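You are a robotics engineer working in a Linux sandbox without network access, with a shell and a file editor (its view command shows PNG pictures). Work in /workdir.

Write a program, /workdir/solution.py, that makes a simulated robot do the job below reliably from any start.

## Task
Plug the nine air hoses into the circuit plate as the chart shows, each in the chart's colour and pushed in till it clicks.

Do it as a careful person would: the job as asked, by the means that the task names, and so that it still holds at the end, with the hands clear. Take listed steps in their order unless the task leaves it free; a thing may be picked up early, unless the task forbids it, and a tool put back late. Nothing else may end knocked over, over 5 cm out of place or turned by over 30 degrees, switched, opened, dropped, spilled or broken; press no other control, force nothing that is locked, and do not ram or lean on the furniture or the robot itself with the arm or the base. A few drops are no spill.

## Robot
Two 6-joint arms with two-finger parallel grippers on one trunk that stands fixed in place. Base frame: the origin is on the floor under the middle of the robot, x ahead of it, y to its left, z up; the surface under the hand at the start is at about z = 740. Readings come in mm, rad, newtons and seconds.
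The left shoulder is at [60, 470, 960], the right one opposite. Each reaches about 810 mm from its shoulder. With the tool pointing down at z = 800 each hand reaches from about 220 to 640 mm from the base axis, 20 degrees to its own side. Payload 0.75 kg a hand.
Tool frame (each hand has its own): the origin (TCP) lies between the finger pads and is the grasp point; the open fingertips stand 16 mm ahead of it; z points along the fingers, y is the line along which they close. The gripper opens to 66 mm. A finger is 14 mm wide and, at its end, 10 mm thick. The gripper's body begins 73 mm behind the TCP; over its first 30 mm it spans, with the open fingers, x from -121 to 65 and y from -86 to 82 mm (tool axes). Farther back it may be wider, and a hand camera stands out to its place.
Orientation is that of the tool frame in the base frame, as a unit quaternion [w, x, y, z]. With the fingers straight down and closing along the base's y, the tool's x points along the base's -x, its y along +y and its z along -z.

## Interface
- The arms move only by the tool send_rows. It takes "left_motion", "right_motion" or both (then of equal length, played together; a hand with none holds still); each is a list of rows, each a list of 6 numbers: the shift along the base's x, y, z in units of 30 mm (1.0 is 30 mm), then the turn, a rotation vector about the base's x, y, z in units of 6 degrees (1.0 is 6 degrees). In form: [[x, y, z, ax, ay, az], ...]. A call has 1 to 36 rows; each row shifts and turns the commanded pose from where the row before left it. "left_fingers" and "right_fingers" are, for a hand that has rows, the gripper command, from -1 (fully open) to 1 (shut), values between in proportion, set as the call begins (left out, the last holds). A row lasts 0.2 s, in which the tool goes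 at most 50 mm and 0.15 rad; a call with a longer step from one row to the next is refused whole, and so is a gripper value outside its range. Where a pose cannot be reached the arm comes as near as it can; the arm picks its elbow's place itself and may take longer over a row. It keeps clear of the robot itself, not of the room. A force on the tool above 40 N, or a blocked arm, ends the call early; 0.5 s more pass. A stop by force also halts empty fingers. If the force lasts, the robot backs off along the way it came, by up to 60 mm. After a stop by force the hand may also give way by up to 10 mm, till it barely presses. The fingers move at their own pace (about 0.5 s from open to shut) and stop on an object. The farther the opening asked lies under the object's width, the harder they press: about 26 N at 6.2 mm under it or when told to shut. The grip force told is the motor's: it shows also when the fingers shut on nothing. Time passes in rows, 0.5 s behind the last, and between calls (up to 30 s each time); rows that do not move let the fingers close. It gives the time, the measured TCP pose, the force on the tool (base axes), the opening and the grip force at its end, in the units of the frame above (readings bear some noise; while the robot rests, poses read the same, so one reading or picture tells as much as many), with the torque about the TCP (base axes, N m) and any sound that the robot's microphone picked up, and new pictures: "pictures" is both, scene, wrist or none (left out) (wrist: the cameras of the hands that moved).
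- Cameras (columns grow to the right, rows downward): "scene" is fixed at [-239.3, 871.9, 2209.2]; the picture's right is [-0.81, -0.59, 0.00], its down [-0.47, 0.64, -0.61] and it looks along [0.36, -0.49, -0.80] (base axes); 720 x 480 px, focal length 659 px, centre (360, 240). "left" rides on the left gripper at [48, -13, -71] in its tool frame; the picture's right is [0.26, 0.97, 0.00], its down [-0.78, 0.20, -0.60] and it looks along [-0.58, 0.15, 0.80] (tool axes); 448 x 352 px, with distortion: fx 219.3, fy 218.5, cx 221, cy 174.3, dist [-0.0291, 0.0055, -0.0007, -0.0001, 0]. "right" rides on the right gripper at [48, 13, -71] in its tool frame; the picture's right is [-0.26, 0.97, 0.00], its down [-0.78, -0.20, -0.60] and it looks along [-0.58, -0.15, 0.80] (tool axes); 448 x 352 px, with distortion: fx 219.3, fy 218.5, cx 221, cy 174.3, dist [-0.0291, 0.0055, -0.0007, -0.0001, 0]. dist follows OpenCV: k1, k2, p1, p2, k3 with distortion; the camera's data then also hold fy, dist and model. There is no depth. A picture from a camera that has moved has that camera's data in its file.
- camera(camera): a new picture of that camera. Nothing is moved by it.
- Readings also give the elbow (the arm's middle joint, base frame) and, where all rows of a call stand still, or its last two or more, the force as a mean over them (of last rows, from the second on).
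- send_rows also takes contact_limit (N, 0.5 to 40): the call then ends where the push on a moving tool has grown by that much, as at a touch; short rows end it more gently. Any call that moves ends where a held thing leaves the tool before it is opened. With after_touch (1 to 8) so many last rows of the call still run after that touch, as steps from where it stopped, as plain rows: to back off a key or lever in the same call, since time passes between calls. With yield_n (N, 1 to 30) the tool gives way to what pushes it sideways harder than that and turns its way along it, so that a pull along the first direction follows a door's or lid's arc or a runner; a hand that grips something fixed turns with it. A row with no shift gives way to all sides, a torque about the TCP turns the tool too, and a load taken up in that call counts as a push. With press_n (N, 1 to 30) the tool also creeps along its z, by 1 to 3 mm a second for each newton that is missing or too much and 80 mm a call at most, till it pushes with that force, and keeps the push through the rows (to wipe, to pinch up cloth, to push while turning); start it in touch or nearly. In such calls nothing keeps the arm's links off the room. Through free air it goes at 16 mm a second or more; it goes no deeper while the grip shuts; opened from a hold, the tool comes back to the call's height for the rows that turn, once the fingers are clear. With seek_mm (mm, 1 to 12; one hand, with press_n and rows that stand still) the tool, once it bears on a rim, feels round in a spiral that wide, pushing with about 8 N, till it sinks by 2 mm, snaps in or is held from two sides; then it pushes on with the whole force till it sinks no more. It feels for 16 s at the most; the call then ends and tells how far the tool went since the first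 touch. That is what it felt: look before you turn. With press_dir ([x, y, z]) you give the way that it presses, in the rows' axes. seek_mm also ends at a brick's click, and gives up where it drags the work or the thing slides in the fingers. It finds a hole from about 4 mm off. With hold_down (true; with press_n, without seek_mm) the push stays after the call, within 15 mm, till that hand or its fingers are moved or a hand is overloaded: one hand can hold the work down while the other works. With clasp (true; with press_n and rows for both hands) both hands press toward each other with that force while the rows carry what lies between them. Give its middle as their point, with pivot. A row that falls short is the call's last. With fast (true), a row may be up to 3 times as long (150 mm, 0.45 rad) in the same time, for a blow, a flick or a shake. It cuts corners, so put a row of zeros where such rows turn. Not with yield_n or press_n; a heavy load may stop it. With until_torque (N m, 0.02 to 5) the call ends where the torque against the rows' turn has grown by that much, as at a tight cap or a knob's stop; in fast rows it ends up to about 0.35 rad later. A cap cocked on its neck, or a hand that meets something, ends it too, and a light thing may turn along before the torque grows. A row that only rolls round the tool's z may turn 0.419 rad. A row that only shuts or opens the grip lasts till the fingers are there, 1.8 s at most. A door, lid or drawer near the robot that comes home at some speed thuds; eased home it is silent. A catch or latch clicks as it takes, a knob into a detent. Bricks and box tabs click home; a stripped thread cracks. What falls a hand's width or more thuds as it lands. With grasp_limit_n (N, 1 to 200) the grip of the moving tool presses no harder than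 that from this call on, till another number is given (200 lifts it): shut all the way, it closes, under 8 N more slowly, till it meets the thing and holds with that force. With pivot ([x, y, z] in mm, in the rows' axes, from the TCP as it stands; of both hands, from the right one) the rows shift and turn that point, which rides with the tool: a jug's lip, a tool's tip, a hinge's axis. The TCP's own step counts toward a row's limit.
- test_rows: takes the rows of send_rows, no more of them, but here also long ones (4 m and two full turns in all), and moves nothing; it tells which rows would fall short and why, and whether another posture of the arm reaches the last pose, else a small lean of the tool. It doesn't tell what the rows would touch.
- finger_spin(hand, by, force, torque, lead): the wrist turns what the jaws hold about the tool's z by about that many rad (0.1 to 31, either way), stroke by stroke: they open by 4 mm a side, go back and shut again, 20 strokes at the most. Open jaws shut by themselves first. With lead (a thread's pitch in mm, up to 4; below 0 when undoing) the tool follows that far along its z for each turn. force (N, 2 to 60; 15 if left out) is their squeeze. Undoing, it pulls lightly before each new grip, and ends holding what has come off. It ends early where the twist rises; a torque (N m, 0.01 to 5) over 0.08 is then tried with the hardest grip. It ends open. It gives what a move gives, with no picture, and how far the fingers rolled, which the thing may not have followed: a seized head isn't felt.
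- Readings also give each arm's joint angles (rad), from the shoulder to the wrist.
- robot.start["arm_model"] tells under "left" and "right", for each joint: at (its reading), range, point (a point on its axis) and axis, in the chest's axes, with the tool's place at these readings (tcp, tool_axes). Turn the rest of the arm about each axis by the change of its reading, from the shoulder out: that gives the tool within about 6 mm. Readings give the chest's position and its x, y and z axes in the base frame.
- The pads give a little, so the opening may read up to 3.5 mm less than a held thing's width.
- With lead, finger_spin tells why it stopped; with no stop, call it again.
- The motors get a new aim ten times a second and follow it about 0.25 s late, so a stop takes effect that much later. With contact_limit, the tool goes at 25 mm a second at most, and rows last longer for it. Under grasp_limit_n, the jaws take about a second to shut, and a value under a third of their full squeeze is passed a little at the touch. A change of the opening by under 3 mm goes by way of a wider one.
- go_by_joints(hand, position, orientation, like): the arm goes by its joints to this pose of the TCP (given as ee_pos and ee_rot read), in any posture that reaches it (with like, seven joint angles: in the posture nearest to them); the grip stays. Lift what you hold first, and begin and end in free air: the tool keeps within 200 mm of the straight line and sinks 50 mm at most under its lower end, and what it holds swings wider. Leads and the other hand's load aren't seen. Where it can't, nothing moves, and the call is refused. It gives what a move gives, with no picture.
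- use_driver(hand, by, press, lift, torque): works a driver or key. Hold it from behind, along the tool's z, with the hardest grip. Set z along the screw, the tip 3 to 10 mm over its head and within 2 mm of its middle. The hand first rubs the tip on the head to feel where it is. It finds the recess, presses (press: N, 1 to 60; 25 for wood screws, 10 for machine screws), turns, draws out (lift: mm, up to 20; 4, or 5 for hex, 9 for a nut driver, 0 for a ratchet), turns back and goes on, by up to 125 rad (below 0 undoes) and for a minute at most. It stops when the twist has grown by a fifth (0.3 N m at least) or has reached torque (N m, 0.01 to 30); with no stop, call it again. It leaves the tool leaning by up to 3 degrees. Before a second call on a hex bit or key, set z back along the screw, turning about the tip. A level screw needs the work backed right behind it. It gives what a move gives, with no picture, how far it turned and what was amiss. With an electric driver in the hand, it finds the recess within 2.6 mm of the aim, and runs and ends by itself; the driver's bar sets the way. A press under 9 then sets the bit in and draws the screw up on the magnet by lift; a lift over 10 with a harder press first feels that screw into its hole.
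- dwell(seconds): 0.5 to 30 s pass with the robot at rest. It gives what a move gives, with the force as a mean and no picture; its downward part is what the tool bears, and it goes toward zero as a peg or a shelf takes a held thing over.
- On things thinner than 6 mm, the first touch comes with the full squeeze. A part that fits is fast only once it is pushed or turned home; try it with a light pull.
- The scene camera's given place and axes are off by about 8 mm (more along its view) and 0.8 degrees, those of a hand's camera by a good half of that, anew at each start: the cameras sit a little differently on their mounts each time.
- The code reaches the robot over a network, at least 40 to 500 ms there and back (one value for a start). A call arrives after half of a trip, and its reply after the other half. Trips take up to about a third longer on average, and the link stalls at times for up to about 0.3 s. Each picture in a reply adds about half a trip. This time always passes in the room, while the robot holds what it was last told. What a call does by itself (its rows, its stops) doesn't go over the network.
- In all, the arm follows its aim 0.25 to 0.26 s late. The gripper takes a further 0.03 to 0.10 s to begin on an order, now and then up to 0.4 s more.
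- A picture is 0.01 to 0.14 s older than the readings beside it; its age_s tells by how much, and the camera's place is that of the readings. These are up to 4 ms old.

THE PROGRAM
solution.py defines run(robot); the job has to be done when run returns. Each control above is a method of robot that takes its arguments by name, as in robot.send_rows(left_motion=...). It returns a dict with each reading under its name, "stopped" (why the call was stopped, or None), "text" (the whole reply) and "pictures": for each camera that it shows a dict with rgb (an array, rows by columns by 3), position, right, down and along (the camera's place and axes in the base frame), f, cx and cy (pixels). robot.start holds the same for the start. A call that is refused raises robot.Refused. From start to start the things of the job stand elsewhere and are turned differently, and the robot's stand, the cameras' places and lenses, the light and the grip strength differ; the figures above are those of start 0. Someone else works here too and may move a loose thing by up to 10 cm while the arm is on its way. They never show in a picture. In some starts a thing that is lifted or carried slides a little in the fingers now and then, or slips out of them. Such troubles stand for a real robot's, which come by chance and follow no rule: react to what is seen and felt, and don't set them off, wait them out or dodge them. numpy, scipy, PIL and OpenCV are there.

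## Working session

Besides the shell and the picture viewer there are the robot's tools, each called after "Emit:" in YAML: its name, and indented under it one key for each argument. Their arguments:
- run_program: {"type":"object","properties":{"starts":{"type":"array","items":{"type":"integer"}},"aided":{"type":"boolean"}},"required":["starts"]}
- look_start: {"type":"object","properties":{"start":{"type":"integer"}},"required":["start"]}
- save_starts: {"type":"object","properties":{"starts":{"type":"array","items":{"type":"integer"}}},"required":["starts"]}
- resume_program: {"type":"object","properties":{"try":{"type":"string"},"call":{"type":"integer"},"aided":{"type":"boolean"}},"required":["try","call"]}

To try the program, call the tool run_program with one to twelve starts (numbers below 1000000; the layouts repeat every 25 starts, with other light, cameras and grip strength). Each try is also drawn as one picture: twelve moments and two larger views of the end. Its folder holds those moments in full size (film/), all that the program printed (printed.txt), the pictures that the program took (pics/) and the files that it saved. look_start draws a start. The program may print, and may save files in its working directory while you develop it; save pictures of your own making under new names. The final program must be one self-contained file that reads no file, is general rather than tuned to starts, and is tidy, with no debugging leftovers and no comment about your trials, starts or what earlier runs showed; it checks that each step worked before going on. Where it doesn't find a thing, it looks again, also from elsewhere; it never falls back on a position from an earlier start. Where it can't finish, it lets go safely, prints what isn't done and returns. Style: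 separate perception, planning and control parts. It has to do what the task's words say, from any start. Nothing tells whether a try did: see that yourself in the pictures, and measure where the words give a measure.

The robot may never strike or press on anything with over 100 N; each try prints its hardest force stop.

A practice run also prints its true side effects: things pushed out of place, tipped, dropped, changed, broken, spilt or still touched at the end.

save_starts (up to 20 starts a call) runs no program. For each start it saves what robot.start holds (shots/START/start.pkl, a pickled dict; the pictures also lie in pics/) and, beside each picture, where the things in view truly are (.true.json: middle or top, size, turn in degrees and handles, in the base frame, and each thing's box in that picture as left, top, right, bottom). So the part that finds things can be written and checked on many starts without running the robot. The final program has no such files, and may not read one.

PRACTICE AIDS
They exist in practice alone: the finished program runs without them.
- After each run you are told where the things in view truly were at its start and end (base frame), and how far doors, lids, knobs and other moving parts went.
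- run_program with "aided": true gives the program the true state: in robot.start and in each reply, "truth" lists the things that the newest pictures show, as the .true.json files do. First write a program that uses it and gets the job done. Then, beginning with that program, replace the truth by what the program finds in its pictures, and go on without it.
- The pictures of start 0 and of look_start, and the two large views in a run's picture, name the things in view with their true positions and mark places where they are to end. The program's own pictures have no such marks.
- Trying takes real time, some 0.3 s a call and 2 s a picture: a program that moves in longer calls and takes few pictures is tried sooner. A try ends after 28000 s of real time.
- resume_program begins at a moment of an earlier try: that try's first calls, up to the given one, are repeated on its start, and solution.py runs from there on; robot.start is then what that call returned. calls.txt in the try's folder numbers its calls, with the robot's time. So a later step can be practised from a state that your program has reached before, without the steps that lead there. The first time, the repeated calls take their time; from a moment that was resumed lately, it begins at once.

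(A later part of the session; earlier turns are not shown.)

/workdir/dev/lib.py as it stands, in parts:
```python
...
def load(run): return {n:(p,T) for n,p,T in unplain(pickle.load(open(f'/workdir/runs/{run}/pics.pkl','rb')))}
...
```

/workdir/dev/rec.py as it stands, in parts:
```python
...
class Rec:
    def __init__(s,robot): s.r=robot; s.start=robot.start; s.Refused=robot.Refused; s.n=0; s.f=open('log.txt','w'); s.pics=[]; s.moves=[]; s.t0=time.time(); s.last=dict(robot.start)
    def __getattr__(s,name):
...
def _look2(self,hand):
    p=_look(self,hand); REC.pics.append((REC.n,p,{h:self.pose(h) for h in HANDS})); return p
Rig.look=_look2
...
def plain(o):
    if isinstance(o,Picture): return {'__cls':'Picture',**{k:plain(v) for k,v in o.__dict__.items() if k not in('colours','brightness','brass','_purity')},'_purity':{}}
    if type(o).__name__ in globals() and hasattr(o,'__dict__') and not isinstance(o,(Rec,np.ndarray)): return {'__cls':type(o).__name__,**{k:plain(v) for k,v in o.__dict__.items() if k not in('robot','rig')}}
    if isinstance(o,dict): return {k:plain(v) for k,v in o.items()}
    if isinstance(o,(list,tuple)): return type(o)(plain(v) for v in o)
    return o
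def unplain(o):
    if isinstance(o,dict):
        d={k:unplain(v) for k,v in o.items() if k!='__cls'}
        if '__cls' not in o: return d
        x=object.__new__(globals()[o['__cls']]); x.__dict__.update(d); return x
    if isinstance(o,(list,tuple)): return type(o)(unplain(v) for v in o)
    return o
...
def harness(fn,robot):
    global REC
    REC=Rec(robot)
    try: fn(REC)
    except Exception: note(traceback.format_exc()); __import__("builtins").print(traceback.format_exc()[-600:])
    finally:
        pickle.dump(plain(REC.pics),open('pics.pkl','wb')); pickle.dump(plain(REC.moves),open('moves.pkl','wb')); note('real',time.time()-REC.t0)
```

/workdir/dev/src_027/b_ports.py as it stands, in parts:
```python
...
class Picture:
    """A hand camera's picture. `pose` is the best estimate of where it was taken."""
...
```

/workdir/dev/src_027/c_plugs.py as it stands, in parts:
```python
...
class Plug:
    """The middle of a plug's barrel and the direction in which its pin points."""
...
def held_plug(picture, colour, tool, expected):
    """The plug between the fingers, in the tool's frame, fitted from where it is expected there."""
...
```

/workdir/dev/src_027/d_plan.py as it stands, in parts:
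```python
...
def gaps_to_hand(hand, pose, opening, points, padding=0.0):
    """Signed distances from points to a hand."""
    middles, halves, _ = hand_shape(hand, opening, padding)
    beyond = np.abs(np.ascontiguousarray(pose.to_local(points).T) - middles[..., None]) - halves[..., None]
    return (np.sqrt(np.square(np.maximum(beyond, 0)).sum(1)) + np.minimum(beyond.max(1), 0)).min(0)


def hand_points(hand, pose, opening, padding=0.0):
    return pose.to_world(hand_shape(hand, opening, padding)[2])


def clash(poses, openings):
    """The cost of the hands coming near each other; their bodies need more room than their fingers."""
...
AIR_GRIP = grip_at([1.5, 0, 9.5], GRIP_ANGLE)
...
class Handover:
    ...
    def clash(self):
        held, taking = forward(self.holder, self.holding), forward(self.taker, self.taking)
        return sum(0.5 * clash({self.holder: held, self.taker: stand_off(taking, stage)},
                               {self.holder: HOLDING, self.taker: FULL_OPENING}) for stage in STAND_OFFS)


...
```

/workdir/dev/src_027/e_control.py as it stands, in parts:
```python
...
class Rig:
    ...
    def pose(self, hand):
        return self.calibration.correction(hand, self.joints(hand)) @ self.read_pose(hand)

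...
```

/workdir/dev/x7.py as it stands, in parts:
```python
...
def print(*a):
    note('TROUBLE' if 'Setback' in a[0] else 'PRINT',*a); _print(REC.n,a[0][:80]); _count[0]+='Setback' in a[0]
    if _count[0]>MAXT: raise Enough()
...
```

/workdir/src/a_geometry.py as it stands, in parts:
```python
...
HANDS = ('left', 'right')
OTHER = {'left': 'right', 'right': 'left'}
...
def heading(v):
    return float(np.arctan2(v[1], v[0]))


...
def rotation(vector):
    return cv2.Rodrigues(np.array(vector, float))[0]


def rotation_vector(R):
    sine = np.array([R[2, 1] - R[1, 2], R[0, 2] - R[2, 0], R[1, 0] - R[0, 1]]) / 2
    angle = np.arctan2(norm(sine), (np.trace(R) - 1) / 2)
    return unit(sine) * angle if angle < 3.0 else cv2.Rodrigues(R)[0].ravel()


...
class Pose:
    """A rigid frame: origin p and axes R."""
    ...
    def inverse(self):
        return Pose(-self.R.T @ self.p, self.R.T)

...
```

```bash
cd /workdir; cat src/a_geometry.py; cat dev/lib.py; cat runs/027_start78/pics/521_right.json
```

```text
"""Plug nine air hoses into the pneumatic circuit plate.

Each hose is lifted by one plug and passed from hand to hand until both hands
hold a plug pin down. The plugs are then guided into their ports by the hand
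cameras and pushed till they click. Lengths are in mm, angles in rad unless a
name says degrees, and places are in the robot's base frame.
"""
import itertools
from contextlib import contextmanager
from functools import cached_property, lru_cache

import cv2
import numpy as np
from scipy import ndimage

# =============================================================================
# The job and its parts
# =============================================================================

# The chart: colour and the two ports of every hose, in an order that leaves the hands room.
CHART = [
    ('red', 'A2', 'C1'), ('red', 'B2', 'C2'), ('red', 'V2', 'B1'), ('red', 'V4', 'A1'),
    ('yellow', 'R2', 'V12'), ('blue', 'P3', 'R1'), ('blue', 'P2', 'V1'), ('yellow', 'S2', 'V14'), ('blue', 'P1', 'S1'),
]
# The mouths of the ports in the plate's own frame.
PORTS = {
    'V1': (0, 0), 'V14': (14, 64), 'V12': (14, -64), 'V4': (42, 24), 'V2': (42, -24),
    'P1': (-68, 42), 'P2': (-68, 0), 'P3': (-68, -42), 'S1': (-68, 133), 'S2': (-23, 133),
    'A2': (89, 175), 'A1': (89, 105), 'C1': (165, 173), 'C2': (165, 59),
    'B2': (107, 11), 'B1': (107, -59), 'R2': (38, -127), 'R1': (38, -171),
}
PORT_NAMES = list(PORTS)
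PORT_LAYOUT = np.array([PORTS[name] + (0,) for name in PORT_NAMES], float)
# Boxes in the plate's frame (x from and to, y from and to, top): one over the whole plate, and one for each part.
PLATE_OUTLINE = np.array([(-100, 185, -205, 205, 2)])
PLATE_PARTS = np.array([
    (-108, 212, -208, 208, -42), (-75, 245, -206, -188, -29), (-28, 57, -85, 85, -12), (-95, -54, -64, 64, -12), (-96, -6, 112, 199, -12),
    (61, 103, 88, 192, -12), (79, 121, -76, 28, -12), (135, 181, 41, 191, -12), (9, 83, -191, -108, -12),
    (-68, -32, 158, 194, 2), (79, 99, 130, 150, 2), (97, 117, -34, -14, 2), (148, 168, -30, 41, -12),
    (83, 145, -135, -100, -12), *((x - 8, x + 8, y - 8, y + 8, 0) for x, y in PORTS.values())])
TABLE_Z = 740.0
PORT_HEIGHT = 52.5          # of a port's mouth over the table
HOSE_LENGTH = {'red': 200.0, 'yellow': 200.0, 'blue': 250.0}
BARREL_RADIUS = 6.75
BARREL_HALF = 13.5          # half the length of a plug's coloured barrel
PIN_LENGTH = 9.0
FERRULE_LENGTH = 8.5

# =============================================================================
# Geometry and kinematics
# =============================================================================

HANDS = ('left', 'right')
OTHER = {'left': 'right', 'right': 'left'}
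SIDE = {'left': 1.0, 'right': -1.0}
UP = np.array([0.0, 0.0, 1.0])
SHOULDER = {hand: np.array([60.0, 470.0 * SIDE[hand], 960.0]) for hand in HANDS}
PLATFORM_EDGE = np.array([180.0, 0.0, 830.0])      # the front upper edge of the platform that carries the arms
UPPER_ARM = np.array([59.55, 0.0, 300.0])
FOREARM = 300.0
WRIST_TO_TCP = 199.8
JOINT_LOW = np.array([-3.054, -1.815, 0.035, -3.054, -1.833, -3.054])
JOINT_HIGH = np.array([3.054, 1.222, 3.107, 3.054, 2.199, 3.054])
JOINT_STIFFNESS = 1000 * np.array([200.0, 250.0, 230.0, 120.0, 180.0, 15.0])    # N mm per rad
FINGERS_DOWN = np.diag([-1.0, 1.0, -1.0])
FINGERTIP = 16.0            # ahead of the TCP
FINGER_HALF = 7.0           # half a fingertip's width


def norm(v):
    return float(np.linalg.norm(v))


def unit(v):
    return np.asarray(v, float) / max(norm(v), 1e-9)


def angle_between(a, b):
    return float(np.arccos(np.clip(unit(a) @ unit(b), -1, 1)))


def heading(v):
    return float(np.arctan2(v[1], v[0]))


def perpendiculars(axis):
    first = unit(np.cross(axis, np.eye(3)[np.argmin(np.abs(axis))]))
    return first, np.cross(axis, first)


def rotation(vector):
    return cv2.Rodrigues(np.array(vector, float))[0]


def rotation_vector(R):
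    sine = np.array([R[2, 1] - R[1, 2], R[0, 2] - R[2, 0], R[1, 0] - R[0, 1]]) / 2
    angle = np.arctan2(norm(sine), (np.trace(R) - 1) / 2)
    return unit(sine) * angle if angle < 3.0 else cv2.Rodrigues(R)[0].ravel()


def about_y(angle):
    c, s = np.cos(angle), np.sin(angle)
    return np.array([[c, 0, s], [0, 1.0, 0], [-s, 0, c]])


def about_z(angle):
    c, s = np.cos(angle), np.sin(angle)
    return np.array([[c, -s, 0], [s, c, 0], [0, 0, 1.0]])


def from_quaternion(q):
    q = unit(q)
    return rotation(unit(q[1:]) * 2 * np.arctan2(norm(q[1:]), q[0]))


def to_quaternion(R):
    v = rotation_vector(R)
    return [float(c) for c in np.r_[np.cos(norm(v) / 2), np.sin(norm(v) / 2) * unit(v)]]


def leaning(azimuth, tilt):
    """Fingers pointing towards `azimuth`, `tilt` off straight down, the camera low."""
    return about_z(azimuth) @ about_y(-tilt) @ FINGERS_DOWN


class Pose:
    """A rigid frame: origin p and axes R."""

    def __init__(self, p, R):
        self.p = np.array(p, float)
        self.R = np.array(R, float)

    def __matmul__(self, other):
        return Pose(self.p + self.R @ other.p, self.R @ other.R)

    def inverse(self):
        return Pose(-self.R.T @ self.p, self.R.T)

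    def to_world(self, points):
        return np.asarray(points, float) @ self.R.T + self.p

    def to_local(self, points):
        return (np.asarray(points, float) - self.p) @ self.R

    def shifted(self, shift):
        return Pose(self.p + shift, self.R)

    def moved(self, step):
        """Shifted by step[:3] and turned about its origin by step[3:]."""
        return Pose(self.p + step[:3], rotation(step[3:]) @ self.R)

    def step_to(self, other):
        return np.r_[other.p - self.p, rotation_vector(other.R @ self.R.T)]


def arm_frames(hand, q):
    """The elbow's place, the wrist's place and the tool's pose at joint angles q."""
    sign = -SIDE[hand]
    upper = about_z(sign * q[0]) @ about_y(q[1])
    elbow = SHOULDER[hand] + upper @ UPPER_ARM
    fore = upper @ about_y(q[2])
    wrist = elbow + fore[:, 2] * FOREARM
    R = fore @ about_z(sign * q[3]) @ about_y(q[4]) @ about_z(sign * q[5])
    return elbow, wrist, Pose(wrist + R[:, 2] * WRIST_TO_TCP, R)


def forward(hand, q):
    return arm_frames(hand, q)[2]


def postures(hand, pose, margin=0.04):
    """All joint angles (elbow up) that put the tool at `pose`."""
    sign = -SIDE[hand]
    wrist = pose.p - pose.R[:, 2] * WRIST_TO_TCP - SHOULDER[hand]
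    upper, offset = norm(UPPER_ARM), np.arctan2(UPPER_ARM[0], UPPER_ARM[2])
    cosine = (wrist @ wrist - upper ** 2 - FOREARM ** 2) / (2 * upper * FOREARM)
    if abs(cosine) > 1:
        return []
    bend = np.arccos(cosine)
    waist = heading(wrist)
    shoulder = (np.arctan2(norm(wrist[:2]), wrist[2]) - offset
                - np.arctan2(FOREARM * np.sin(bend), upper + FOREARM * cosine))
    M = (about_z(waist) @ about_y(shoulder + bend + offset)).T @ pose.R
    found = []
    for flip in (1, -1):
        q = np.array([sign * waist, shoulder, bend + offset,
                      sign * np.arctan2(flip * M[1, 2], flip * M[0, 2]),
                      flip * np.arccos(np.clip(M[2, 2], -1, 1)),
                      sign * np.arctan2(flip * M[2, 1], -flip * M[2, 0])])
        if np.all(q > JOINT_LOW + margin) and np.all(q < JOINT_HIGH - margin):
            found.append(q)
    return found


def nearest_posture(hand, pose, like, margin=0.04):
    return min(postures(hand, pose, margin), key=lambda q: norm(q - like), default=None)


def derivative(function, x, steps):
    """Numerical Jacobian of a vector function."""
    value = function(x)
    return np.array([(function(x + step * e) - value) / step
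                     for e, step in zip(np.eye(len(x)), np.broadcast_to(steps, len(x)))]).T


def robust_fit(errors, spread, rounds=5, prior=None):
    """The step x, expected near 0 within `spread`, that makes most of errors(x) and all of prior(x) small."""
    spread = np.array(spread, float)
    x = np.zeros(len(spread))
    for _ in range(rounds):
        error, J = errors(x), derivative(errors, x, spread * 1e-4)
        weighted = J.T / (1 + (error / 2) ** 2)
        matrix, vector = weighted @ J + np.diag(spread ** -2), weighted @ error + x / spread ** 2
        if prior:
            J = derivative(prior, x, spread * 1e-4)
            matrix, vector = matrix + J.T @ J, vector + J.T @ prior(x)
        x -= np.linalg.solve(matrix, vector)
    return x


def arm_jacobian(hand, q):
    here = forward(hand, q)
    return derivative(lambda x: here.step_to(forward(hand, x)), q, 1e-5)


def deflection(hand, q, force):
    """How far the soft joints have to be commanded beyond q for the tool to exert a force."""
    return force @ arm_jacobian(hand, q)[:3] / JOINT_STIFFNESS


def joint_angles(reply, hand):
    return np.array(reply[hand + '_joint angles'], float)[[0, 1, 3, 4, 5, 6]]

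import glob,pickle,sys,time,os
for _f in sorted(glob.glob('/workdir/src/[a-z]_*.py')): exec(compile(open(_f).read(),_f,'exec'))
np.set_printoptions(precision=2, suppress=True, linewidth=200)
def pics_of(path):
    L=pickle.load(open(path,'rb')); V=[]
    for i,o in enumerate(L):
        for h in HANDS:
            if h in o.get('pictures',{}) and h+'_ee_pos' in o:
                p=Picture(h,o['pictures'][h],joint_angles(o,h)); p.i=i; p.o=o; V.append(p)
    return V
sys.path.insert(0,"/workdir/dev"); from mont import mont
def drawplug(im,p,plug,col=(0,255,0),S=1):
    pts,_=outline(p,plug); f=lambda P: np.round(((np.clip(p.project(P),-2000,2000)+.5)*S-.5)*8).astype(np.int32)
    cv2.polylines(im,[f(pts)],True,col,1,cv2.LINE_AA,3); cv2.polylines(im,[f(plug.point(np.array([BARREL_HALF,BARREL_HALF+PIN_LENGTH])))],False,col,1,cv2.LINE_AA,3)
def big(p,S=1): return cv2.resize(p.rgb[...,::-1].copy(),None,fx=S,fy=S,interpolation=cv2.INTER_CUBIC)
def crop(p,plugs,P=None,half=50,S=4):
    im=big(p,S)
    for pl,c in zip(plugs,[(0,255,0),(255,0,255),(255,255,0),(255,255,255)]*9): drawplug(im,p,pl,c,S)
    uv=(p.project(plugs[0].centre if P is None else P)+.5)*S
    return cv2.getRectSubPix(im,(2*half*S,)*2,(float(round(uv[0]))+.5,float(round(uv[1]))+.5))
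exec(open('/workdir/dev/rec.py').read().replace('Rig.look=_look2','').replace('Rig.send=_send2',''))
def load(run): return {n:(p,T) for n,p,T in unplain(pickle.load(open(f'/workdir/runs/{run}/pics.pkl','rb')))}
def moves(run): return unplain(pickle.load(open(f'/workdir/runs/{run}/moves.pkl','rb')))
{"position": [366.1, -49.9, 996.7], "right": [-0.9412, -0.2516, 0.2253], "down": [0.2019, 0.1159, 0.9725], "along": [-0.2708, 0.9608, -0.0583], "f": 219.3, "cx": 221.0, "cy": 174.3, "fy": 218.5, "dist": [-0.0291, 0.0055, -0.0007, -0.0001, 0], "model": "radial", "age_s": 0.052}
```

```bash
cd /workdir; cat src/b_ports.py
```

```text
# =============================================================================
# Perception: pictures, ports and self-calibration
# =============================================================================

TINTS = {'red': (2, 0.60), 'yellow': (47, 0.72), 'blue': (216, 0.55)}     # hue and saturation
_TURN = np.linspace(0, 2 * np.pi, 24, endpoint=False)
CIRCLE = np.c_[np.cos(_TURN), np.sin(_TURN), np.zeros_like(_TURN)]


class Picture:
    """A hand camera's picture. `pose` is the best estimate of where it was taken."""

    def __init__(self, hand, data, joints):
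        self.hand = hand
        self.joints = joints
        self.rgb = np.asarray(data['rgb'])
        self.size = np.array(self.rgb.shape[1::-1])
        self.focal = np.array([data['f'], data.get('fy', data['f'])], float)
        self.centre = np.array([data['cx'], data['cy']], float)
        self.distortion = np.array(data.get('dist', np.zeros(5)), float)
        axes = np.array([data['right'], data['down'], data['along']], float).T
        self.reported = Pose(data['position'], rotation(rotation_vector(axes)))
        self.pose = self.reported
        self._purity = {}

    def project(self, points, pose=None):
        local = (pose or self.pose).to_local(points)
        x, y = np.moveaxis(local[..., :2] / np.maximum(local[..., 2:], 1e-3), -1, 0)
        k1, k2, p1, p2, _ = self.distortion
        r2 = np.minimum(x * x + y * y, 4.0)
        radial = 1 + k1 * r2 + k2 * r2 * r2
        bent = np.stack([x * radial + 2 * p1 * x * y + p2 * (r2 + 2 * x * x),
                         y * radial + 2 * p2 * x * y + p1 * (r2 + 2 * y * y)], -1)
        return bent * self.focal + self.centre

    def rays(self, pixels):
        """Directions through pixels, scaled to unit depth."""
        plain = (np.array(pixels, float).reshape(-1, 1, 2) - self.centre) / self.focal
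        plain = cv2.undistortPoints(plain, np.eye(3), self.distortion).reshape(-1, 2)
        return np.c_[plain, np.ones(len(plain))] @ self.pose.R.T

    def on_level(self, pixels, z):
        rays = self.rays(pixels)
        return self.pose.p + rays * ((z - self.pose.p[2]) / np.minimum(rays[:, 2:], -1e-3))

    def depth(self, points):
        return self.pose.to_local(points)[..., 2]

    def shows(self, points, border=4):
        pixels = self.project(points)
        inside = np.all((pixels > border) & (pixels < self.size - 1 - border), axis=-1)
        return inside & (self.depth(points) > 30)

    @cached_property
    def colours(self):
        """The picture with its colour cast removed; most of the room is grey."""
        image = self.rgb.astype(np.float32)
        lit = image[::4, ::4].reshape(-1, 3)
        lit = lit[(lit.mean(1) > 45) & (lit.max(1) < 245)]
        if len(lit) < 100:
            return image
        tint = lit / lit.mean(1, keepdims=True)
        spread = np.abs(tint - 1).max(1)
        grey = tint[spread <= max(0.2, np.percentile(spread, 10))]
        return image / np.median(grey, axis=0)

    @cached_property
    def brightness(self):
        return np.ascontiguousarray(self.colours[..., :2].mean(2))

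    @cached_property
    def brass(self):
        return np.clip(self.brightness - self.colours[..., 2], 0, None)

    def purity(self, colour):
        """Per pixel, how much it has of a hose's colour: about 1 on it and 0 off it."""
        if colour not in self._purity:
            hue, saturation = TINTS[colour]
            top, bottom = self.colours.max(2), self.colours.min(2)
            hues = cv2.cvtColor(self.colours / 255, cv2.COLOR_RGB2HSV)[..., 0]
            off = np.abs((hues - hue + 180) % 360 - 180)
            self._purity[colour] = np.clip((top - bottom - 5) / (top + 5) / saturation, 0, 1) * np.clip(
                (24 - off) / 10, 0, 1)
        return self._purity[colour]


def sample(image, pixels):
    """Interpolated values of an image at an array of pixels."""
    flat = np.asarray(pixels, np.float32).reshape(-1, 1, 2)
    values = cv2.remap(image, flat, None, cv2.INTER_LINEAR, borderMode=cv2.BORDER_REPLICATE)
    return values.reshape(np.shape(pixels)[:-1] + image.shape[2:])


def paint(shapes, centre, half):
    """Antialiased patch of convex shapes (pixel outlines with a value each)."""
    fine = 4
    patch = np.zeros(((2 * half + 1) * fine,) * 2, np.uint8)
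    for outline, value in shapes:
        hull = cv2.convexHull(outline.astype(np.float32))[:, 0]
        corners = np.round(((hull - centre + half + 0.5) * fine - 0.5) * 16).astype(np.int32)
        cv2.fillConvexPoly(patch, corners, value, cv2.LINE_8, 4)
    return cv2.resize(patch.astype(np.float32) / 255, (2 * half + 1,) * 2, interpolation=cv2.INTER_AREA)


def match_template(image, template, weight, centre, radius):
    """Best weighted correlation within `radius` pixels of `centre`: pixel and score."""
    side = template.shape[0] + 2 * radius
    window = cv2.getRectSubPix(image, (side, side), (float(centre[0]), float(centre[1])))
    weight = weight / weight.sum()
    template = cv2.GaussianBlur(template, (0, 0), 0.8)
    template = template - (template * weight).sum()
    template /= np.sqrt((template * template * weight).sum()) + 1e-6

    def correlate(values, kernel):
        return cv2.matchTemplate(values, kernel.astype(np.float32), cv2.TM_CCORR)

    variance = correlate(window * window, weight) - correlate(window, weight) ** 2
    score = correlate(window, template * weight) / np.sqrt(np.maximum(variance, 0) + 9)
    row, column = np.unravel_index(score.argmax(), score.shape)
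    if not (0 < row < 2 * radius and 0 < column < 2 * radius):
        return np.array(centre), 0.0
    offset = [0.5 * (a - c) / (a - 2 * b + c - 1e-9)
              for a, b, c in (score[row, column - 1:column + 2], score[row - 1:row + 2, column])]
    return centre + np.array([column, row]) + offset - radius, float(score[row, column])


def find_port(picture, place, tolerance):
    """The pixel of the empty port expected within `tolerance` mm of `place`, or None."""
    sight = picture.pose.p - place
    if not picture.shows(place) or norm(sight) > 420 or unit(sight)[2] < 0.2:
        return None

    def ring(radius, height=0.0):
        return picture.project(place + radius * CIRCLE + height * UP)

    centre = picture.project(place)
    body = np.vstack([ring(8), ring(8, -6.5)])
    half = int(np.abs(body - centre).max() * 1.3 + 3)
    if half > 70:
        return None
    radius = int(tolerance * picture.focal[0] / picture.depth(place) + 2)
    collar, collar_score = match_template(
        picture.brass, paint([(body, 200), (ring(8), 255), (ring(3.9, 0.3), 0)], centre, half),
        paint([(np.vstack([ring(10.5, 1.5), ring(10.5, -8)]), 255)], centre, half), centre, radius)
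    if collar_score < 0.72:
        return None
    hole, hole_score = match_template(
        picture.brightness, paint([(ring(8), 255), (ring(3.2, 0.3), 0)], centre, half),
        paint([(ring(6), 255)], centre, half), collar, 3)
    return hole if hole_score > 0.6 and norm(hole - collar) < 1.8 else None


def guess_plate_poses(picture, port_z):
    """Likely poses of the plate, best first, from the brass spots in one picture."""
    mask = (picture.brass > np.maximum(14, 0.2 * picture.brightness)).astype(np.uint8)
    mask = cv2.morphologyEx(mask, cv2.MORPH_CLOSE, np.ones((3, 3), np.uint8))
    _, _, stats, centres = cv2.connectedComponentsWithStats(mask)
    if len(centres) < 5:
        return []
    spots = picture.on_level(centres[1:], port_z - 2)
    depth = picture.depth(spots)
    area = stats[1:, cv2.CC_STAT_AREA] * (depth / picture.focal[0]) ** 2
    keep = (area > 70) & (area < 600) & (depth < 450)
    spots, pixels = spots[keep], centres[1:][keep]
    guesses = {}
    for spot, port, yaw in itertools.product(spots, PORT_LAYOUT, np.radians(np.arange(-16, 17, 4))):
        plate = Pose(spot - about_z(yaw) @ port, about_z(yaw))
        gaps = np.linalg.norm(plate.to_world(PORT_LAYOUT)[:, None] - spots, axis=2)
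        close = np.flatnonzero(gaps.min(1) < 14)
        if len(close) >= 5:
            guesses[tuple(close), tuple(gaps.argmin(1)[close])] = plate
    poses = []
    for ports, matches in sorted(guesses, key=lambda pairs: -len(pairs[0]))[:8]:
        plate, layout = guesses[ports, matches], PORT_LAYOUT[list(ports)] - 2 * UP
        step = robust_fit(lambda x: (picture.project(plate.moved(x).to_world(layout))
                                     - pixels[list(matches)]).ravel() / 2, [25] * 3 + [0.1] * 3)
        poses.append(plate.moved(step))
    return poses


def find_ports(picture, plate, tolerance, skip=()):
    """Pixels of the empty ports, by their index in the layout."""
    pixels = {index: find_port(picture, place, tolerance)
              for index, place in enumerate(plate.to_world(PORT_LAYOUT)) if PORT_NAMES[index] not in skip}
    return {index: pixel for index, pixel in pixels.items() if pixel is not None}


class Calibration:
    """Estimates the plate's pose, the joints' zero errors and the cameras' seats from the ports."""

    ARM = {'left': 4, 'right': 16}      # where an arm's 6 joint and 6 seat values begin
    ARM_SPREAD = [0.012, 0.012, 0.012, 0.04, 0.03, 0.04, 3.0, 3.0, 5.0, 0.007, 0.007, 0.007]
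    SPREAD = np.array([300.0, 300.0, 1.0, 0.2] + ARM_SPREAD * 2)
    MEAN = np.r_[400.0, -80.0, TABLE_Z + PORT_HEIGHT, np.zeros(25)]
    VIEW_NOISE = np.array([0.5] * 3 + [0.002] * 3)
    PIXEL_NOISE = 0.35

    def __init__(self):
        self.values = self.MEAN.copy()
        self.sightings = []
        self.terms = []

    def plate(self, values=None):
        values = self.values if values is None else values
        return Pose(values[:3], about_z(values[3]))

    def port(self, name):
        return self.plate().to_world(PORT_LAYOUT[PORT_NAMES.index(name)])

    def joint_errors(self, hand):
        return self.values[self.ARM[hand]:][:6]

    def correction(self, hand, joints, values=None):
        """The rigid motion from where the readings put the hand to where it is."""
        errors = (self.values if values is None else values)[self.ARM[hand]:][:6]
        return forward(hand, joints + errors) @ forward(hand, joints).inverse()

    def camera_pose(self, picture, values=None):
        values = self.values if values is None else values
        seat = values[self.ARM[picture.hand] + 6:][:6]
        return (self.correction(picture.hand, picture.joints, values) @ picture.reported
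                @ Pose(seat[:3], rotation(seat[3:])))

    def search(self, picture):
        """Learn from a picture without knowing where the plate is. True if it was found."""
        picture.pose = self.camera_pose(picture)
        options = [find_ports(picture, plate, 5) for plate in guess_plate_poses(picture, self.values[2])]
        found = max(options, key=len, default={})
        if len(found) < 6:
            return False
        self.sightings.append((picture, found))
        self.refit()
        return True

    def learn(self, picture, tolerance=5, skip=()):
        """Learn from the ports that a picture shows near their expected places."""
        picture.pose = self.camera_pose(picture)
        found = find_ports(picture, self.plate(), tolerance, skip)
        if len(found) >= 2:
            self.sightings.append((picture, found))
            self.terms.append(self._linearise(picture, found))
            self._solve()
            picture.pose = self.camera_pose(picture)
        return found

    def port_as_seen(self, picture, name, skip=()):
        """A port's place in the frame of one picture, and whether the picture shows the port empty."""
        found = find_ports(picture, self.plate(), 3, skip)
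        if not found:
            return self.port(name), False
        places, seen = self.plate().to_world(PORT_LAYOUT[list(found)]), np.array(list(found.values()))
        step = robust_fit(lambda x: (picture.project(places, picture.pose.moved(x)) - seen).ravel() / self.PIXEL_NOISE,
                          self.VIEW_NOISE * 1.5, 3)
        place = picture.pose.to_world(picture.pose.moved(step).to_local(self.port(name)))
        return place, PORT_NAMES.index(name) in found

    def refit(self):
        for _ in range(4):
            self.terms = [self._linearise(*sighting) for sighting in self.sightings]
            self._solve()

    def _linearise(self, picture, found):
        layout, seen = PORT_LAYOUT[list(found)], np.array(list(found.values())).ravel()

        def pixels(x):
            camera = self.camera_pose(picture, x[:-6]).moved(x[-6:])
            return picture.project(self.plate(x).to_world(layout), camera).ravel()

        x = np.r_[self.values, np.zeros(6)]
        slopes = derivative(pixels, x, 1e-5)
        J, view = slopes[:, :-6], slopes[:, -6:] * self.VIEW_NOISE
        error = seen - pixels(x)
        loose = view * 100
        stray = error - loose @ np.linalg.solve(loose.T @ loose + np.eye(6), loose.T @ error)
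        noise = self.PIXEL_NOISE ** 2 + np.maximum(np.abs(stray) - 0.5, 0) ** 2 * 4
        weight = np.linalg.inv(view @ view.T + np.diag(noise))
        return J.T @ weight @ J, J.T @ weight @ (error + J @ self.values)

    def _solve(self):
        matrix = np.diag(self.SPREAD ** -2) + sum(term[0] for term in self.terms)
        vector = self.MEAN * self.SPREAD ** -2 + sum(term[1] for term in self.terms)
        self.values = np.linalg.solve(matrix, vector)
```

View /workdir/runs/027_start78/pics/521_right.png

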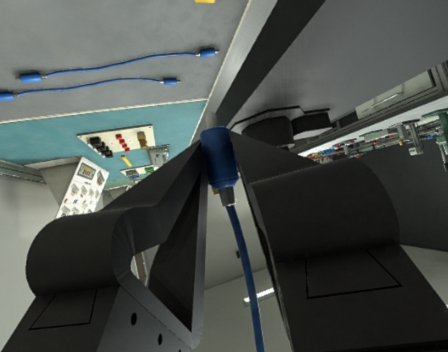

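```bash
cd /workdir; export OMP_NUM_THREADS=1 OPENBLAS_NUM_THREADS=1; cat > dev/t60.py <<'EOF'
exec(open('/workdir/dev/lib.py').read())
import json
from PIL import Image
d=json.load(open('runs/027_start78/pics/521_right.json')); d['rgb']=np.array(Image.open('runs/027_start78/pics/521_right.png').convert('RGB'))
p=Picture('right',d,np.zeros(6))
# tool pose from camera
right=np.array([-0.26,0.97,0]);down=np.array([-0.78,-0.2,-0.6]);al=np.array([-0.58,-0.15,0.8])
seat=Pose([48,13,-71],rotation(rotation_vector(np.array([right,down,al]).T)))
tool=p.pose@seat.inverse()
print(tool.p)
rng=np.random.default_rng(0)
for k in range(200):
    t=time.time()
    e=Plug(AIR_GRIP.centre+rng.normal(0,1.5,3),AIR_GRIP.axis+rng.normal(0,.03,3))
    g=held_plug(p,'blue',tool,e)
    if k%40==0 or time.time()-t>1: print(g.centre,g.axis,g.quality,time.time()-t)
EOF
timeout 300 python3 dev/t60.py; for r in 77 80 81 82 83 84 86 87 93; do echo $r $(stat -c '%y' runs/027_start$r/cp_24.pkl runs/027_start$r/log.txt runs/027_start$r/film 2>/dev/null| cut -c12-19) $(grep real runs/027_start$r/log.txt); done; dmesg 2>/dev/null | tail
```

```text
[342.59  33.18 988.98]
[-4.7  -1.6  14.73] [0.81 0.01 0.59] 0.8125 0.29142093658447266
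[-4.71 -1.6  14.75] [0.81 0.01 0.59] 0.8125 0.156693696975708
[-4.7  -1.61 14.83] [0.83 0.01 0.56] 0.8333333333333334 0.12215638160705566
[-4.69 -1.6  14.74] [0.81 0.01 0.58] 0.8333333333333334 0.11078047752380371
[-4.7  -1.6  14.74] [0.81 0.01 0.59] 0.8125 0.1156456470489502
77 16:33:54 17:18:40 17:19:35 # real 2766.97
80 16:33:28 17:18:13 17:18:53 # real 2768.38
81 16:34:16 17:13:22 17:13:59 # real 2431.64
82 16:34:14 17:12:21 17:12:58 # real 2361.31
83 16:33:19 16:46:49 16:47:16 # real 884.94
84 16:33:38 17:14:05 17:14:45 # real 2521.14
86 16:33:57 17:23:33 17:24:30 # real 3063.39
87 16:33:27 17:28:23 17:29:15 # real 3377.76
93 16:33:52 17:13:07 17:13:49 # real 2441.11
```

```bash
cd /workdir; python3 - <<'EOF'
s=open('dev/rec.py').read()
s=s.replace("REC.pics.append((REC.n,p,{h:self.pose(h) for h in HANDS})); return p","pickle.dump(plain((REC.n,p,{h:self.pose(h) for h in HANDS})),REC.pics); REC.pics.flush(); return p")
s=s.replace("s.pics=[];","s.pics=open('pics.seq','wb');")
s=s.replace("pickle.dump(plain(REC.pics),open('pics.pkl','wb')); ","")
open('dev/rec.py','w').write(s)
s=open('dev/lib.py').read()
s=s.replace("def load(run): return {n:(p,T) for n,p,T in unplain(pickle.load(open(f'/workdir/runs/{run}/pics.pkl','rb')))}",
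"""def load(run):
    if os.path.exists(f'/workdir/runs/{run}/pics.pkl'): return {n:(p,T) for n,p,T in unplain(pickle.load(open(f'/workdir/runs/{run}/pics.pkl','rb')))}
    f=open(f'/workdir/runs/{run}/pics.seq','rb'); out={}
    try:
        while True:
            n,p,T=unplain(pickle.load(f)); out[n]=(p,T)
    except EOFError: return out""")
open('dev/lib.py','w').write(s)
EOF
grep -n "" runs/027_start83/log.txt | awk -F: '$1>0' | sed -n '/CHECKPOINT 1[45][0-9]/,$p' | cut -d: -f2- | cut -c1-230 | head -170
```

```text
   # CHECKPOINT 150 150
   # >> hand_over
151 send_rows t=313.2 right n=16 p=[438.6, -198.5, 1153.1] F=[-5.1, -2.7, -4.0] w=12.8   
152 send_rows t=317.2 left n=16 p=[390.9, -52.4, 1084.3] F=[-3.7, 7.2, -1.6] w=66.0 {'left_fingers': -1.0}  
153 camera {'camera': 'left'}
   # hanging [ 440.7 -121.3  981.8] ax[ 0.05 -0.08 -1.  ] q0.92 ang 177.3
154 send_rows t=320.3 left n=8 p=[416.1, -90.9, 1038.0] F=[-4.8, 8.0, 0.1] w=66.0   
155 camera {'camera': 'left'}
   # hanging [ 440.8 -121.4  981.6] ax[ 0.01 -0.05 -1.  ] q0.92 ang 179.2
156 send_rows t=323.1 left n=6 p=[434.9, -119.3, 1028.0] F=[-7.5, 10.5, -2.2] w=66.0   
157 camera {'camera': 'left'}
   # hanging [ 440.8 -121.2  982. ] ax[ 0.   -0.03 -1.  ] q0.92 ang 179.9
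   # >> settle left
158 send_rows t=325.0 left n=2 p=[436.4, -121.4, 1029.3] F=[-7.5, 10.3, -2.4] w=66.0   
   # left [-0.38  0.67 -0.03  0.11 -0.13 -0.03]
   # >> close left
159 send_rows t=326.9 left n=3 p=[436.8, -120.7, 1029.7] F=[-5.8, 8.3, -0.1] w=2.8 {'left_fingers': 1.0}  
   # expected [32.9 -0.9 28.6] ax[ 0.81 -0.    0.59] q0.00 ang 53.7 got [32.8  0.2 27.9] ax[0.81 0.   0.59] q0.00 ang 54.0
160 send_rows t=328.9 right n=6 p=[438.2, -200.7, 1108.1] F=[9.5, 5.7, 4.7] w=12.7   
   # CHECKPOINT 160 160
   # >> bring_first right ('V2', 'B1')
161 send_rows t=334.2 left n=16 p=[498.8, -67.0, 952.8] F=[-12.0, 9.7, 0.2] w=2.8 right n=16 p=[491.6, -151.9, 907.1] F=[-5.1, -3.7, 2.3] w=12.7   
162 send_rows t=336.4 left n=7 p=[508.1, -74.4, 899.8] F=[-10.5, 8.7, 1.9] w=2.8 right n=7 p=[492.2, -150.4, 853.4] F=[1.7, -0.4, 2.6] w=12.7   
   # >> plug_in
163 send_rows t=338.2 right n=5 p=[491.0, -149.8, 835.1] F=[0.2, 0.8, 2.2] w=12.7   
164 camera {'camera': 'right'}
   # held [-1.   0.4 12.3] ax[ 0.84 -0.02  0.54] q0.75 ang 57.5 port True [ 0.17 -0.21  0.18]
165 send_rows t=340.1 right n=2 p=[489.4, -147.3, 825.7] F=[-4.0, -2.9, 3.7] w=12.7   
166 send_rows t=341.3 right n=2 p=[491.9, -147.8, 821.6] F=[-5.0, -2.8, 3.0] w=12.7   
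   # above [ 0.24 -0.01  4.4 ] for [-0.5 -0.   0. ]
167 send_rows t=342.7 right n=3 p=[491.6, -148.8, 815.1] F=[-3.5, -1.8, 7.4] w=12.7   
   # landing [-0.73 -0.51 -2.22]
168 send_rows t=343.9 right n=2 p=[491.3, -148.9, 813.3] F=[-4.9, -4.1, 9.9] w=12.7   
   # push 5 [-0.49 -1.05 -4.04]
169 send_rows t=345.3 right n=3 p=[491.3, -149.0, 811.0] F=[-2.9, -3.2, 10.3] w=12.7   
   # push 8 [-0.54 -1.04 -6.34]
170 send_rows t=346.5 right n=2 p=[491.5, -149.0, 808.1] F=[-4.4, -3.3, 15.9] w=12.7   {'heard': 'snap'}
   # push 11 [-0.4  -0.94 -9.25]
   # SEATED V2 right 0 [-0.73 -0.51 -2.22] [-0.91 -0.47 -9.25]
171 send_rows t=348.4 right n=5 p=[491.4, -148.8, 808.1] F=[-1.9, -2.2, -0.4] w=12.7   
   # >> let_go right
172 send_rows t=350.0 right n=3 p=[491.6, -149.2, 808.3] F=[0.4, 0.8, -1.5] w=26.6 {'right_fingers': 0.21212121212121215}  
173 send_rows t=352.3 right n=7 p=[453.8, -181.5, 841.9] F=[5.1, 2.2, -5.9] w=26.6   
174 send_rows t=355.7 right n=12 p=[430.6, -337.8, 1028.4] F=[-0.1, 0.6, -3.9] w=26.6   
   # CHECKPOINT 174 174
   # >> hand_over
175 send_rows t=360.1 left n=10 p=[478.0, -95.6, 907.5] F=[-6.2, 8.3, 1.3] w=2.8   
176 send_rows t=365.4 right n=21 p=[514.0, -183.8, 912.7] F=[-10.6, -2.4, 1.2] w=65.5 {'right_fingers': -1.0}  
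177 camera {'camera': 'right'}
   # hanging [478.9 -91.  858.3] ax[ 0.11 -0.18 -0.98] q1.00 ang 173.3
178 send_rows t=368.5 right n=8 p=[490.7, -130.3, 872.7] F=[10.5, 5.2, -1.6] w=65.5   
179 camera {'camera': 'right'}
   # hanging [480.  -94.6 858.9] ax[ 0.1  -0.14 -0.98] q0.98 ang 174.4
180 send_rows t=371.0 right n=5 p=[481.7, -107.9, 860.2] F=[-1.8, -2.1, 1.8] w=65.5   
181 camera {'camera': 'right'}
   # hanging [480.7 -95.9 860. ] ax[ 0.1  -0.14 -0.99] q0.98 ang 174.5
   # >> settle right
182 send_rows t=373.4 right n=4 p=[478.8, -108.3, 860.5] F=[5.7, 2.3, -3.8] w=65.5   
183 send_rows t=374.6 right n=2 p=[479.0, -107.6, 863.1] F=[5.8, 1.8, -3.3] w=65.5   
   # left [ 0.25 -0.01  0.24  0.03  0.13 -0.14]
   # >> close right
184 send_rows t=376.6 right n=3 p=[480.3, -108.1, 863.9] F=[3.4, 1.6, -0.4] w=12.9 {'right_fingers': 1.0}  
185 camera {'camera': 'right'}
   # expected [ 1.2  0.8 10.5] ax[ 0.81 -0.    0.59] q0.98 ang 53.8 got [ 1.6  0.3 10. ] ax[0.82 0.01 0.57] q0.73 ang 55.4
   # CHECKPOINT 185 185
   # >> let_go left
186 send_rows t=383.4 left n=3 p=[479.7, -97.1, 909.2] F=[-1.8, 1.5, 2.5] w=4.7 {'left_fingers': 0.21212121212121215}  
187 send_rows t=385.6 left n=7 p=[449.3, -59.3, 919.5] F=[20.9, -28.7, -12.5] w=16.1   
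188 send_rows t=387.2 left n=15 p=[453.7, -45.8, 921.2] F=[-2.3, 7.5, 1.4] w=15.6  stopped in row 3 (left hand): the force on the tool passed its limit at 40 N (the readings are from after the  
189 send_rows t=388.9 left n=4 p=[450.6, -63.4, 919.6] F=[-5.7, 8.6, 5.6] w=15.6   
   # TROUBLE Setback: a move has failed: stopped in row 3 (left hand): the force on the tool passed its limit at 40 N (the readings are from after the stop) (hand on the other arm); the commanded pose is now the measured one
   # >> regroup
190 dwell t=390.6  {'seconds': 1.0}  
191 send_rows t=392.9 left n=3 p=[454.2, -61.0, 919.4] F=[-0.8, 3.5, 0.2] w=25.7 {'left_fingers': 0.21212121212121215}  
192 send_rows t=395.1 left n=7 p=[417.9, -30.9, 952.0] F=[6.4, -7.5, -2.2] w=25.6   
193 send_rows t=398.9 left n=13 p=[424.1, 313.1, 1028.8] F=[6.4, -2.2, 1.8] w=25.6   
194 go_by_joints t=399.9 left n=0 p=[433.4, 321.3, 1033.6] F=[-5.5, 2.8, -3.0] w=25.6 {'hand': 'left', 'position': [437.12651455606556, 321.5696609242322, 1040.3356818250847], 'orientation': [0.11138827489971546, 0.157054472398821
   # CHECKPOINT 194 194
   # >> hand_over
195 send_rows t=405.8 right n=18 p=[380.5, -107.7, 897.4] F=[2.7, 2.8, -0.8] w=2.7   {'right hand out of reach, approached as far as the arm can': "row 15 (row 15: the arm can't take that pose from this posture; short by 5.0 mm an
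196 go_by_joints t=407.4 right n=0 p=[421.2, -144.4, 898.6] F=[0.4, -0.8, 2.4] w=2.7 {'hand': 'right', 'position': [422.928398924169, -144.0013315995776, 901.7125450529843], 'orientation': [0.41480528131315736, -0.3376220352730952
197 send_rows t=409.0 right n=4 p=[424.0, -144.7, 900.7] F=[0.8, 0.0, 2.6] w=2.7   
198 send_rows t=414.0 left n=18 p=[426.2, -54.3, 929.0] F=[-6.4, 6.9, 1.4] w=65.9 {'left_fingers': -1.0}  
199 camera {'camera': 'left'}
   # hanging None
200 dwell t=417.0  {'seconds': 1.5}  
201 camera {'camera': 'left'}
   # hanging None
202 dwell t=419.9  {'seconds': 1.5}  
203 camera {'camera': 'left'}
   # hanging None
204 dwell t=422.9  {'seconds': 1.5}  
   # TROUBLE Setback: the hanging plug is not in view
   # >> regroup
205 dwell t=424.7  {'seconds': 1.0}  
206 send_rows t=426.1 left n=3 p=[426.7, -56.0, 929.0] F=[-2.1, 2.9, 1.1] w=65.9 {'left_fingers': -1.0}  
207 send_rows t=428.3 left n=7 p=[422.7, -8.7, 967.9] F=[8.0, -7.4, -2.8] w=65.9   
208 send_rows t=432.8 left n=16 p=[433.3, 320.3, 1034.9] F=[7.7, -3.0, -0.2] w=65.9   
   # CHECKPOINT 208 208
   # >> hand_over
209 send_rows t=439.1 right n=17 p=[431.8, -182.0, 898.8] F=[1.1, 0.5, 3.0] w=2.7   
210 send_rows t=443.9 left n=18 p=[388.1, -106.7, 923.1] F=[-3.4, 7.5, 1.8] w=65.9 {'left_fingers': -1.0}  
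211 camera {'camera': 'left'}
   # hanging [ 441.6 -174.7  816.3] ax[ 0.05 -0.08 -1.  ] q0.92 ang 177.2
212 send_rows t=447.5 left n=10 p=[416.5, -144.6, 833.6] F=[-1.6, 4.1, 5.2] w=65.9   
213 camera {'camera': 'left'}
   # hanging [ 441.4 -176.1  816.9] ax[ 0.01 -0.03 -1.  ] q1.00 ang 179.6
214 send_rows t=451.1 left n=9 p=[435.2, -172.6, 826.2] F=[-6.3, 13.3, 2.6] w=65.9   
215 camera {'camera': 'left'}
   # hanging [ 441.9 -175.7  815.9] ax[-0.03  0.03 -1.  ] q0.98 ang -178.4
   # >> settle left
216 send_rows t=453.1 left n=2 p=[436.7, -172.7, 825.9] F=[-5.4, 13.6, 2.5] w=65.9   
217 send_rows t=454.4 left n=2 p=[435.7, -174.8, 826.9] F=[-7.0, 13.8, 2.5] w=65.9   
   # left [ 0.82  0.74 -0.21  0.13  0.3  -0.41]
   # >> close left
218 send_rows t=456.2 left n=3 p=[435.3, -175.4, 827.7] F=[-3.9, 7.5, 1.4] w=12.5 {'left_fingers': 1.0}  
219 camera {'camera': 'left'}
   # expected [2.5 1.7 9.8] ax[ 0.81 -0.    0.58] q0.98 ang 54.2 got [3.3 0.7 9.9] ax[ 0.74 -0.    0.67] q1.00 ang 48.1
   # CHECKPOINT 219 219
   # >> let_go right
220 send_rows t=458.5 right n=3 p=[430.6, -183.2, 896.3] F=[-1.8, 0.2, 1.7] w=25.6 {'right_fingers': 0.21212121212121215}  
221 send_rows t=460.7 right n=7 p=[414.6, -228.4, 931.5] F=[5.1, 3.1, -3.4] w=25.6   
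222 send_rows t=465.1 right n=16 p=[428.5, -336.9, 1026.7] F=[0.0, 1.1, -4.1] w=25.6   
   # CHECKPOINT 222 222
   # >> bring_second left B1
   # TROUBLE Setback: no way found to reach B1
   # >> regroup
223 dwell t=466.9  {'seconds': 1.0}  
224 send_rows t=469.2 left n=7 p=[434.9, -174.7, 866.2] F=[0.5, -0.8, -3.5] w=12.5   
225 camera {'camera': 'left'}
   # CHECKPOINT 225 225
   # >> bring_second left B1
   # TROUBLE Setback: no way found to reach B1
   # >> regroup
226 dwell t=471.6  {'seconds': 1.0}  
227 camera {'camera': 'left'}
   # CHECKPOINT 227 227
   # >> bring_second left B1
   # TROUBLE Setback: no way found to reach B1
   # >> regroup
228 dwell t=474.0  {'seconds': 1.0}  
229 camera {'camera': 'left'}
   # CHECKPOINT 229 229
   # >> bring_second left B1
   # TROUBLE Setback: no way found to reach B1
   # >> regroup
230 dwell t=476.4  {'seconds': 1.0}  
231 camera {'camera': 'left'}
   # CHECKPOINT 231 231
   # >> bring_second left B1
   # TROUBLE Setback: no way found to reach B1
   # >> regroup
232 dwell t=478.8  {'seconds': 1.0}  
233 camera {'camera': 'left'}
   # CHECKPOINT 233 233
   # >> bring_second left B1
   # TROUBLE Setback: no way found to reach B1
   # >> regroup
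234 dwell t=481.2  {'seconds': 1.0}  
235 camera {'camera': 'left'}
   # CHECKPOINT 235 235
   # >> bring_second left B1
   # TROUBLE Setback: no way found to reach B1
   # real 884.94
```

```bash
cd /workdir; export OMP_NUM_THREADS=1 OPENBLAS_NUM_THREADS=1; cat dev/v2.py; cat > dev/t61.py <<'EOF'
exec(open('/workdir/dev/lib.py').read())
run=sys.argv[1]; L=load(run)
for n in map(int,sys.argv[2:]):
    p,T=L[n]
    print(n,p.hand)
    for h in HANDS: print(' ',h,T[h].p,'fingers',T[h].R[:,2],'az',np.degrees(heading(T[h].R[:,2])).round(),'y',T[h].R[:,1])
    for o in ((3,13),(26,13),(3,66),(26,66)):
        op=dict(zip(HANDS,o))
        print(' ',o,[round(gaps_to_hand(h,T[h],op[h],hand_points(x,T[x],op[x])).min(),1) for h,x in OTHER.items()],clash(T,op))
EOF
python3 dev/t61.py 027_start83 181 185; python3 dev/v2.py 027_start83 177 179 181 185 199 211
```

```text
exec(open('/workdir/dev/lib.py').read())
run=sys.argv[1]; P=load(run); ns=[int(a) for a in sys.argv[2:]]
mont([big(P[n][0]) for n in ns],'v/m.png',3,1,True,[str(n) for n in ns])
181 right
  left [478.52 -93.16 903.6 ] fingers [ 0.47 -0.67 -0.58] az -55.0 y [ 0.82  0.58 -0.  ]
  right [ 485.29 -101.34  864.68] fingers [-0.27  0.64 -0.72] az 113.0 y [-0.91 -0.42 -0.03]
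  (3, 13) [np.float64(-1.8), np.float64(-3.4)] 65.10864643418495
  (26, 13) [np.float64(-3.2), np.float64(-5.5)] 90.61352251499714
  (3, 66) [np.float64(17.5), np.float64(17.6)] 0.0
  (26, 66) [np.float64(9.5), np.float64(9.1)] 0.0
185 right
  left [479.42 -92.95 903.6 ] fingers [ 0.47 -0.67 -0.58] az -55.0 y [ 0.82  0.58 -0.  ]
  right [ 483.91 -101.53  868.42] fingers [-0.27  0.64 -0.72] az 113.0 y [-0.91 -0.42 -0.02]
  (3, 13) [np.float64(-2.3), np.float64(-3.2)] 62.75876907724601
  (26, 13) [np.float64(-1.9), np.float64(-4.4)] 77.49443264867824
  (3, 66) [np.float64(18.1), np.float64(18.4)] 0.41914387956036553
  (26, 66) [np.float64(8.0), np.float64(7.4)] 0.41914387956036553
```

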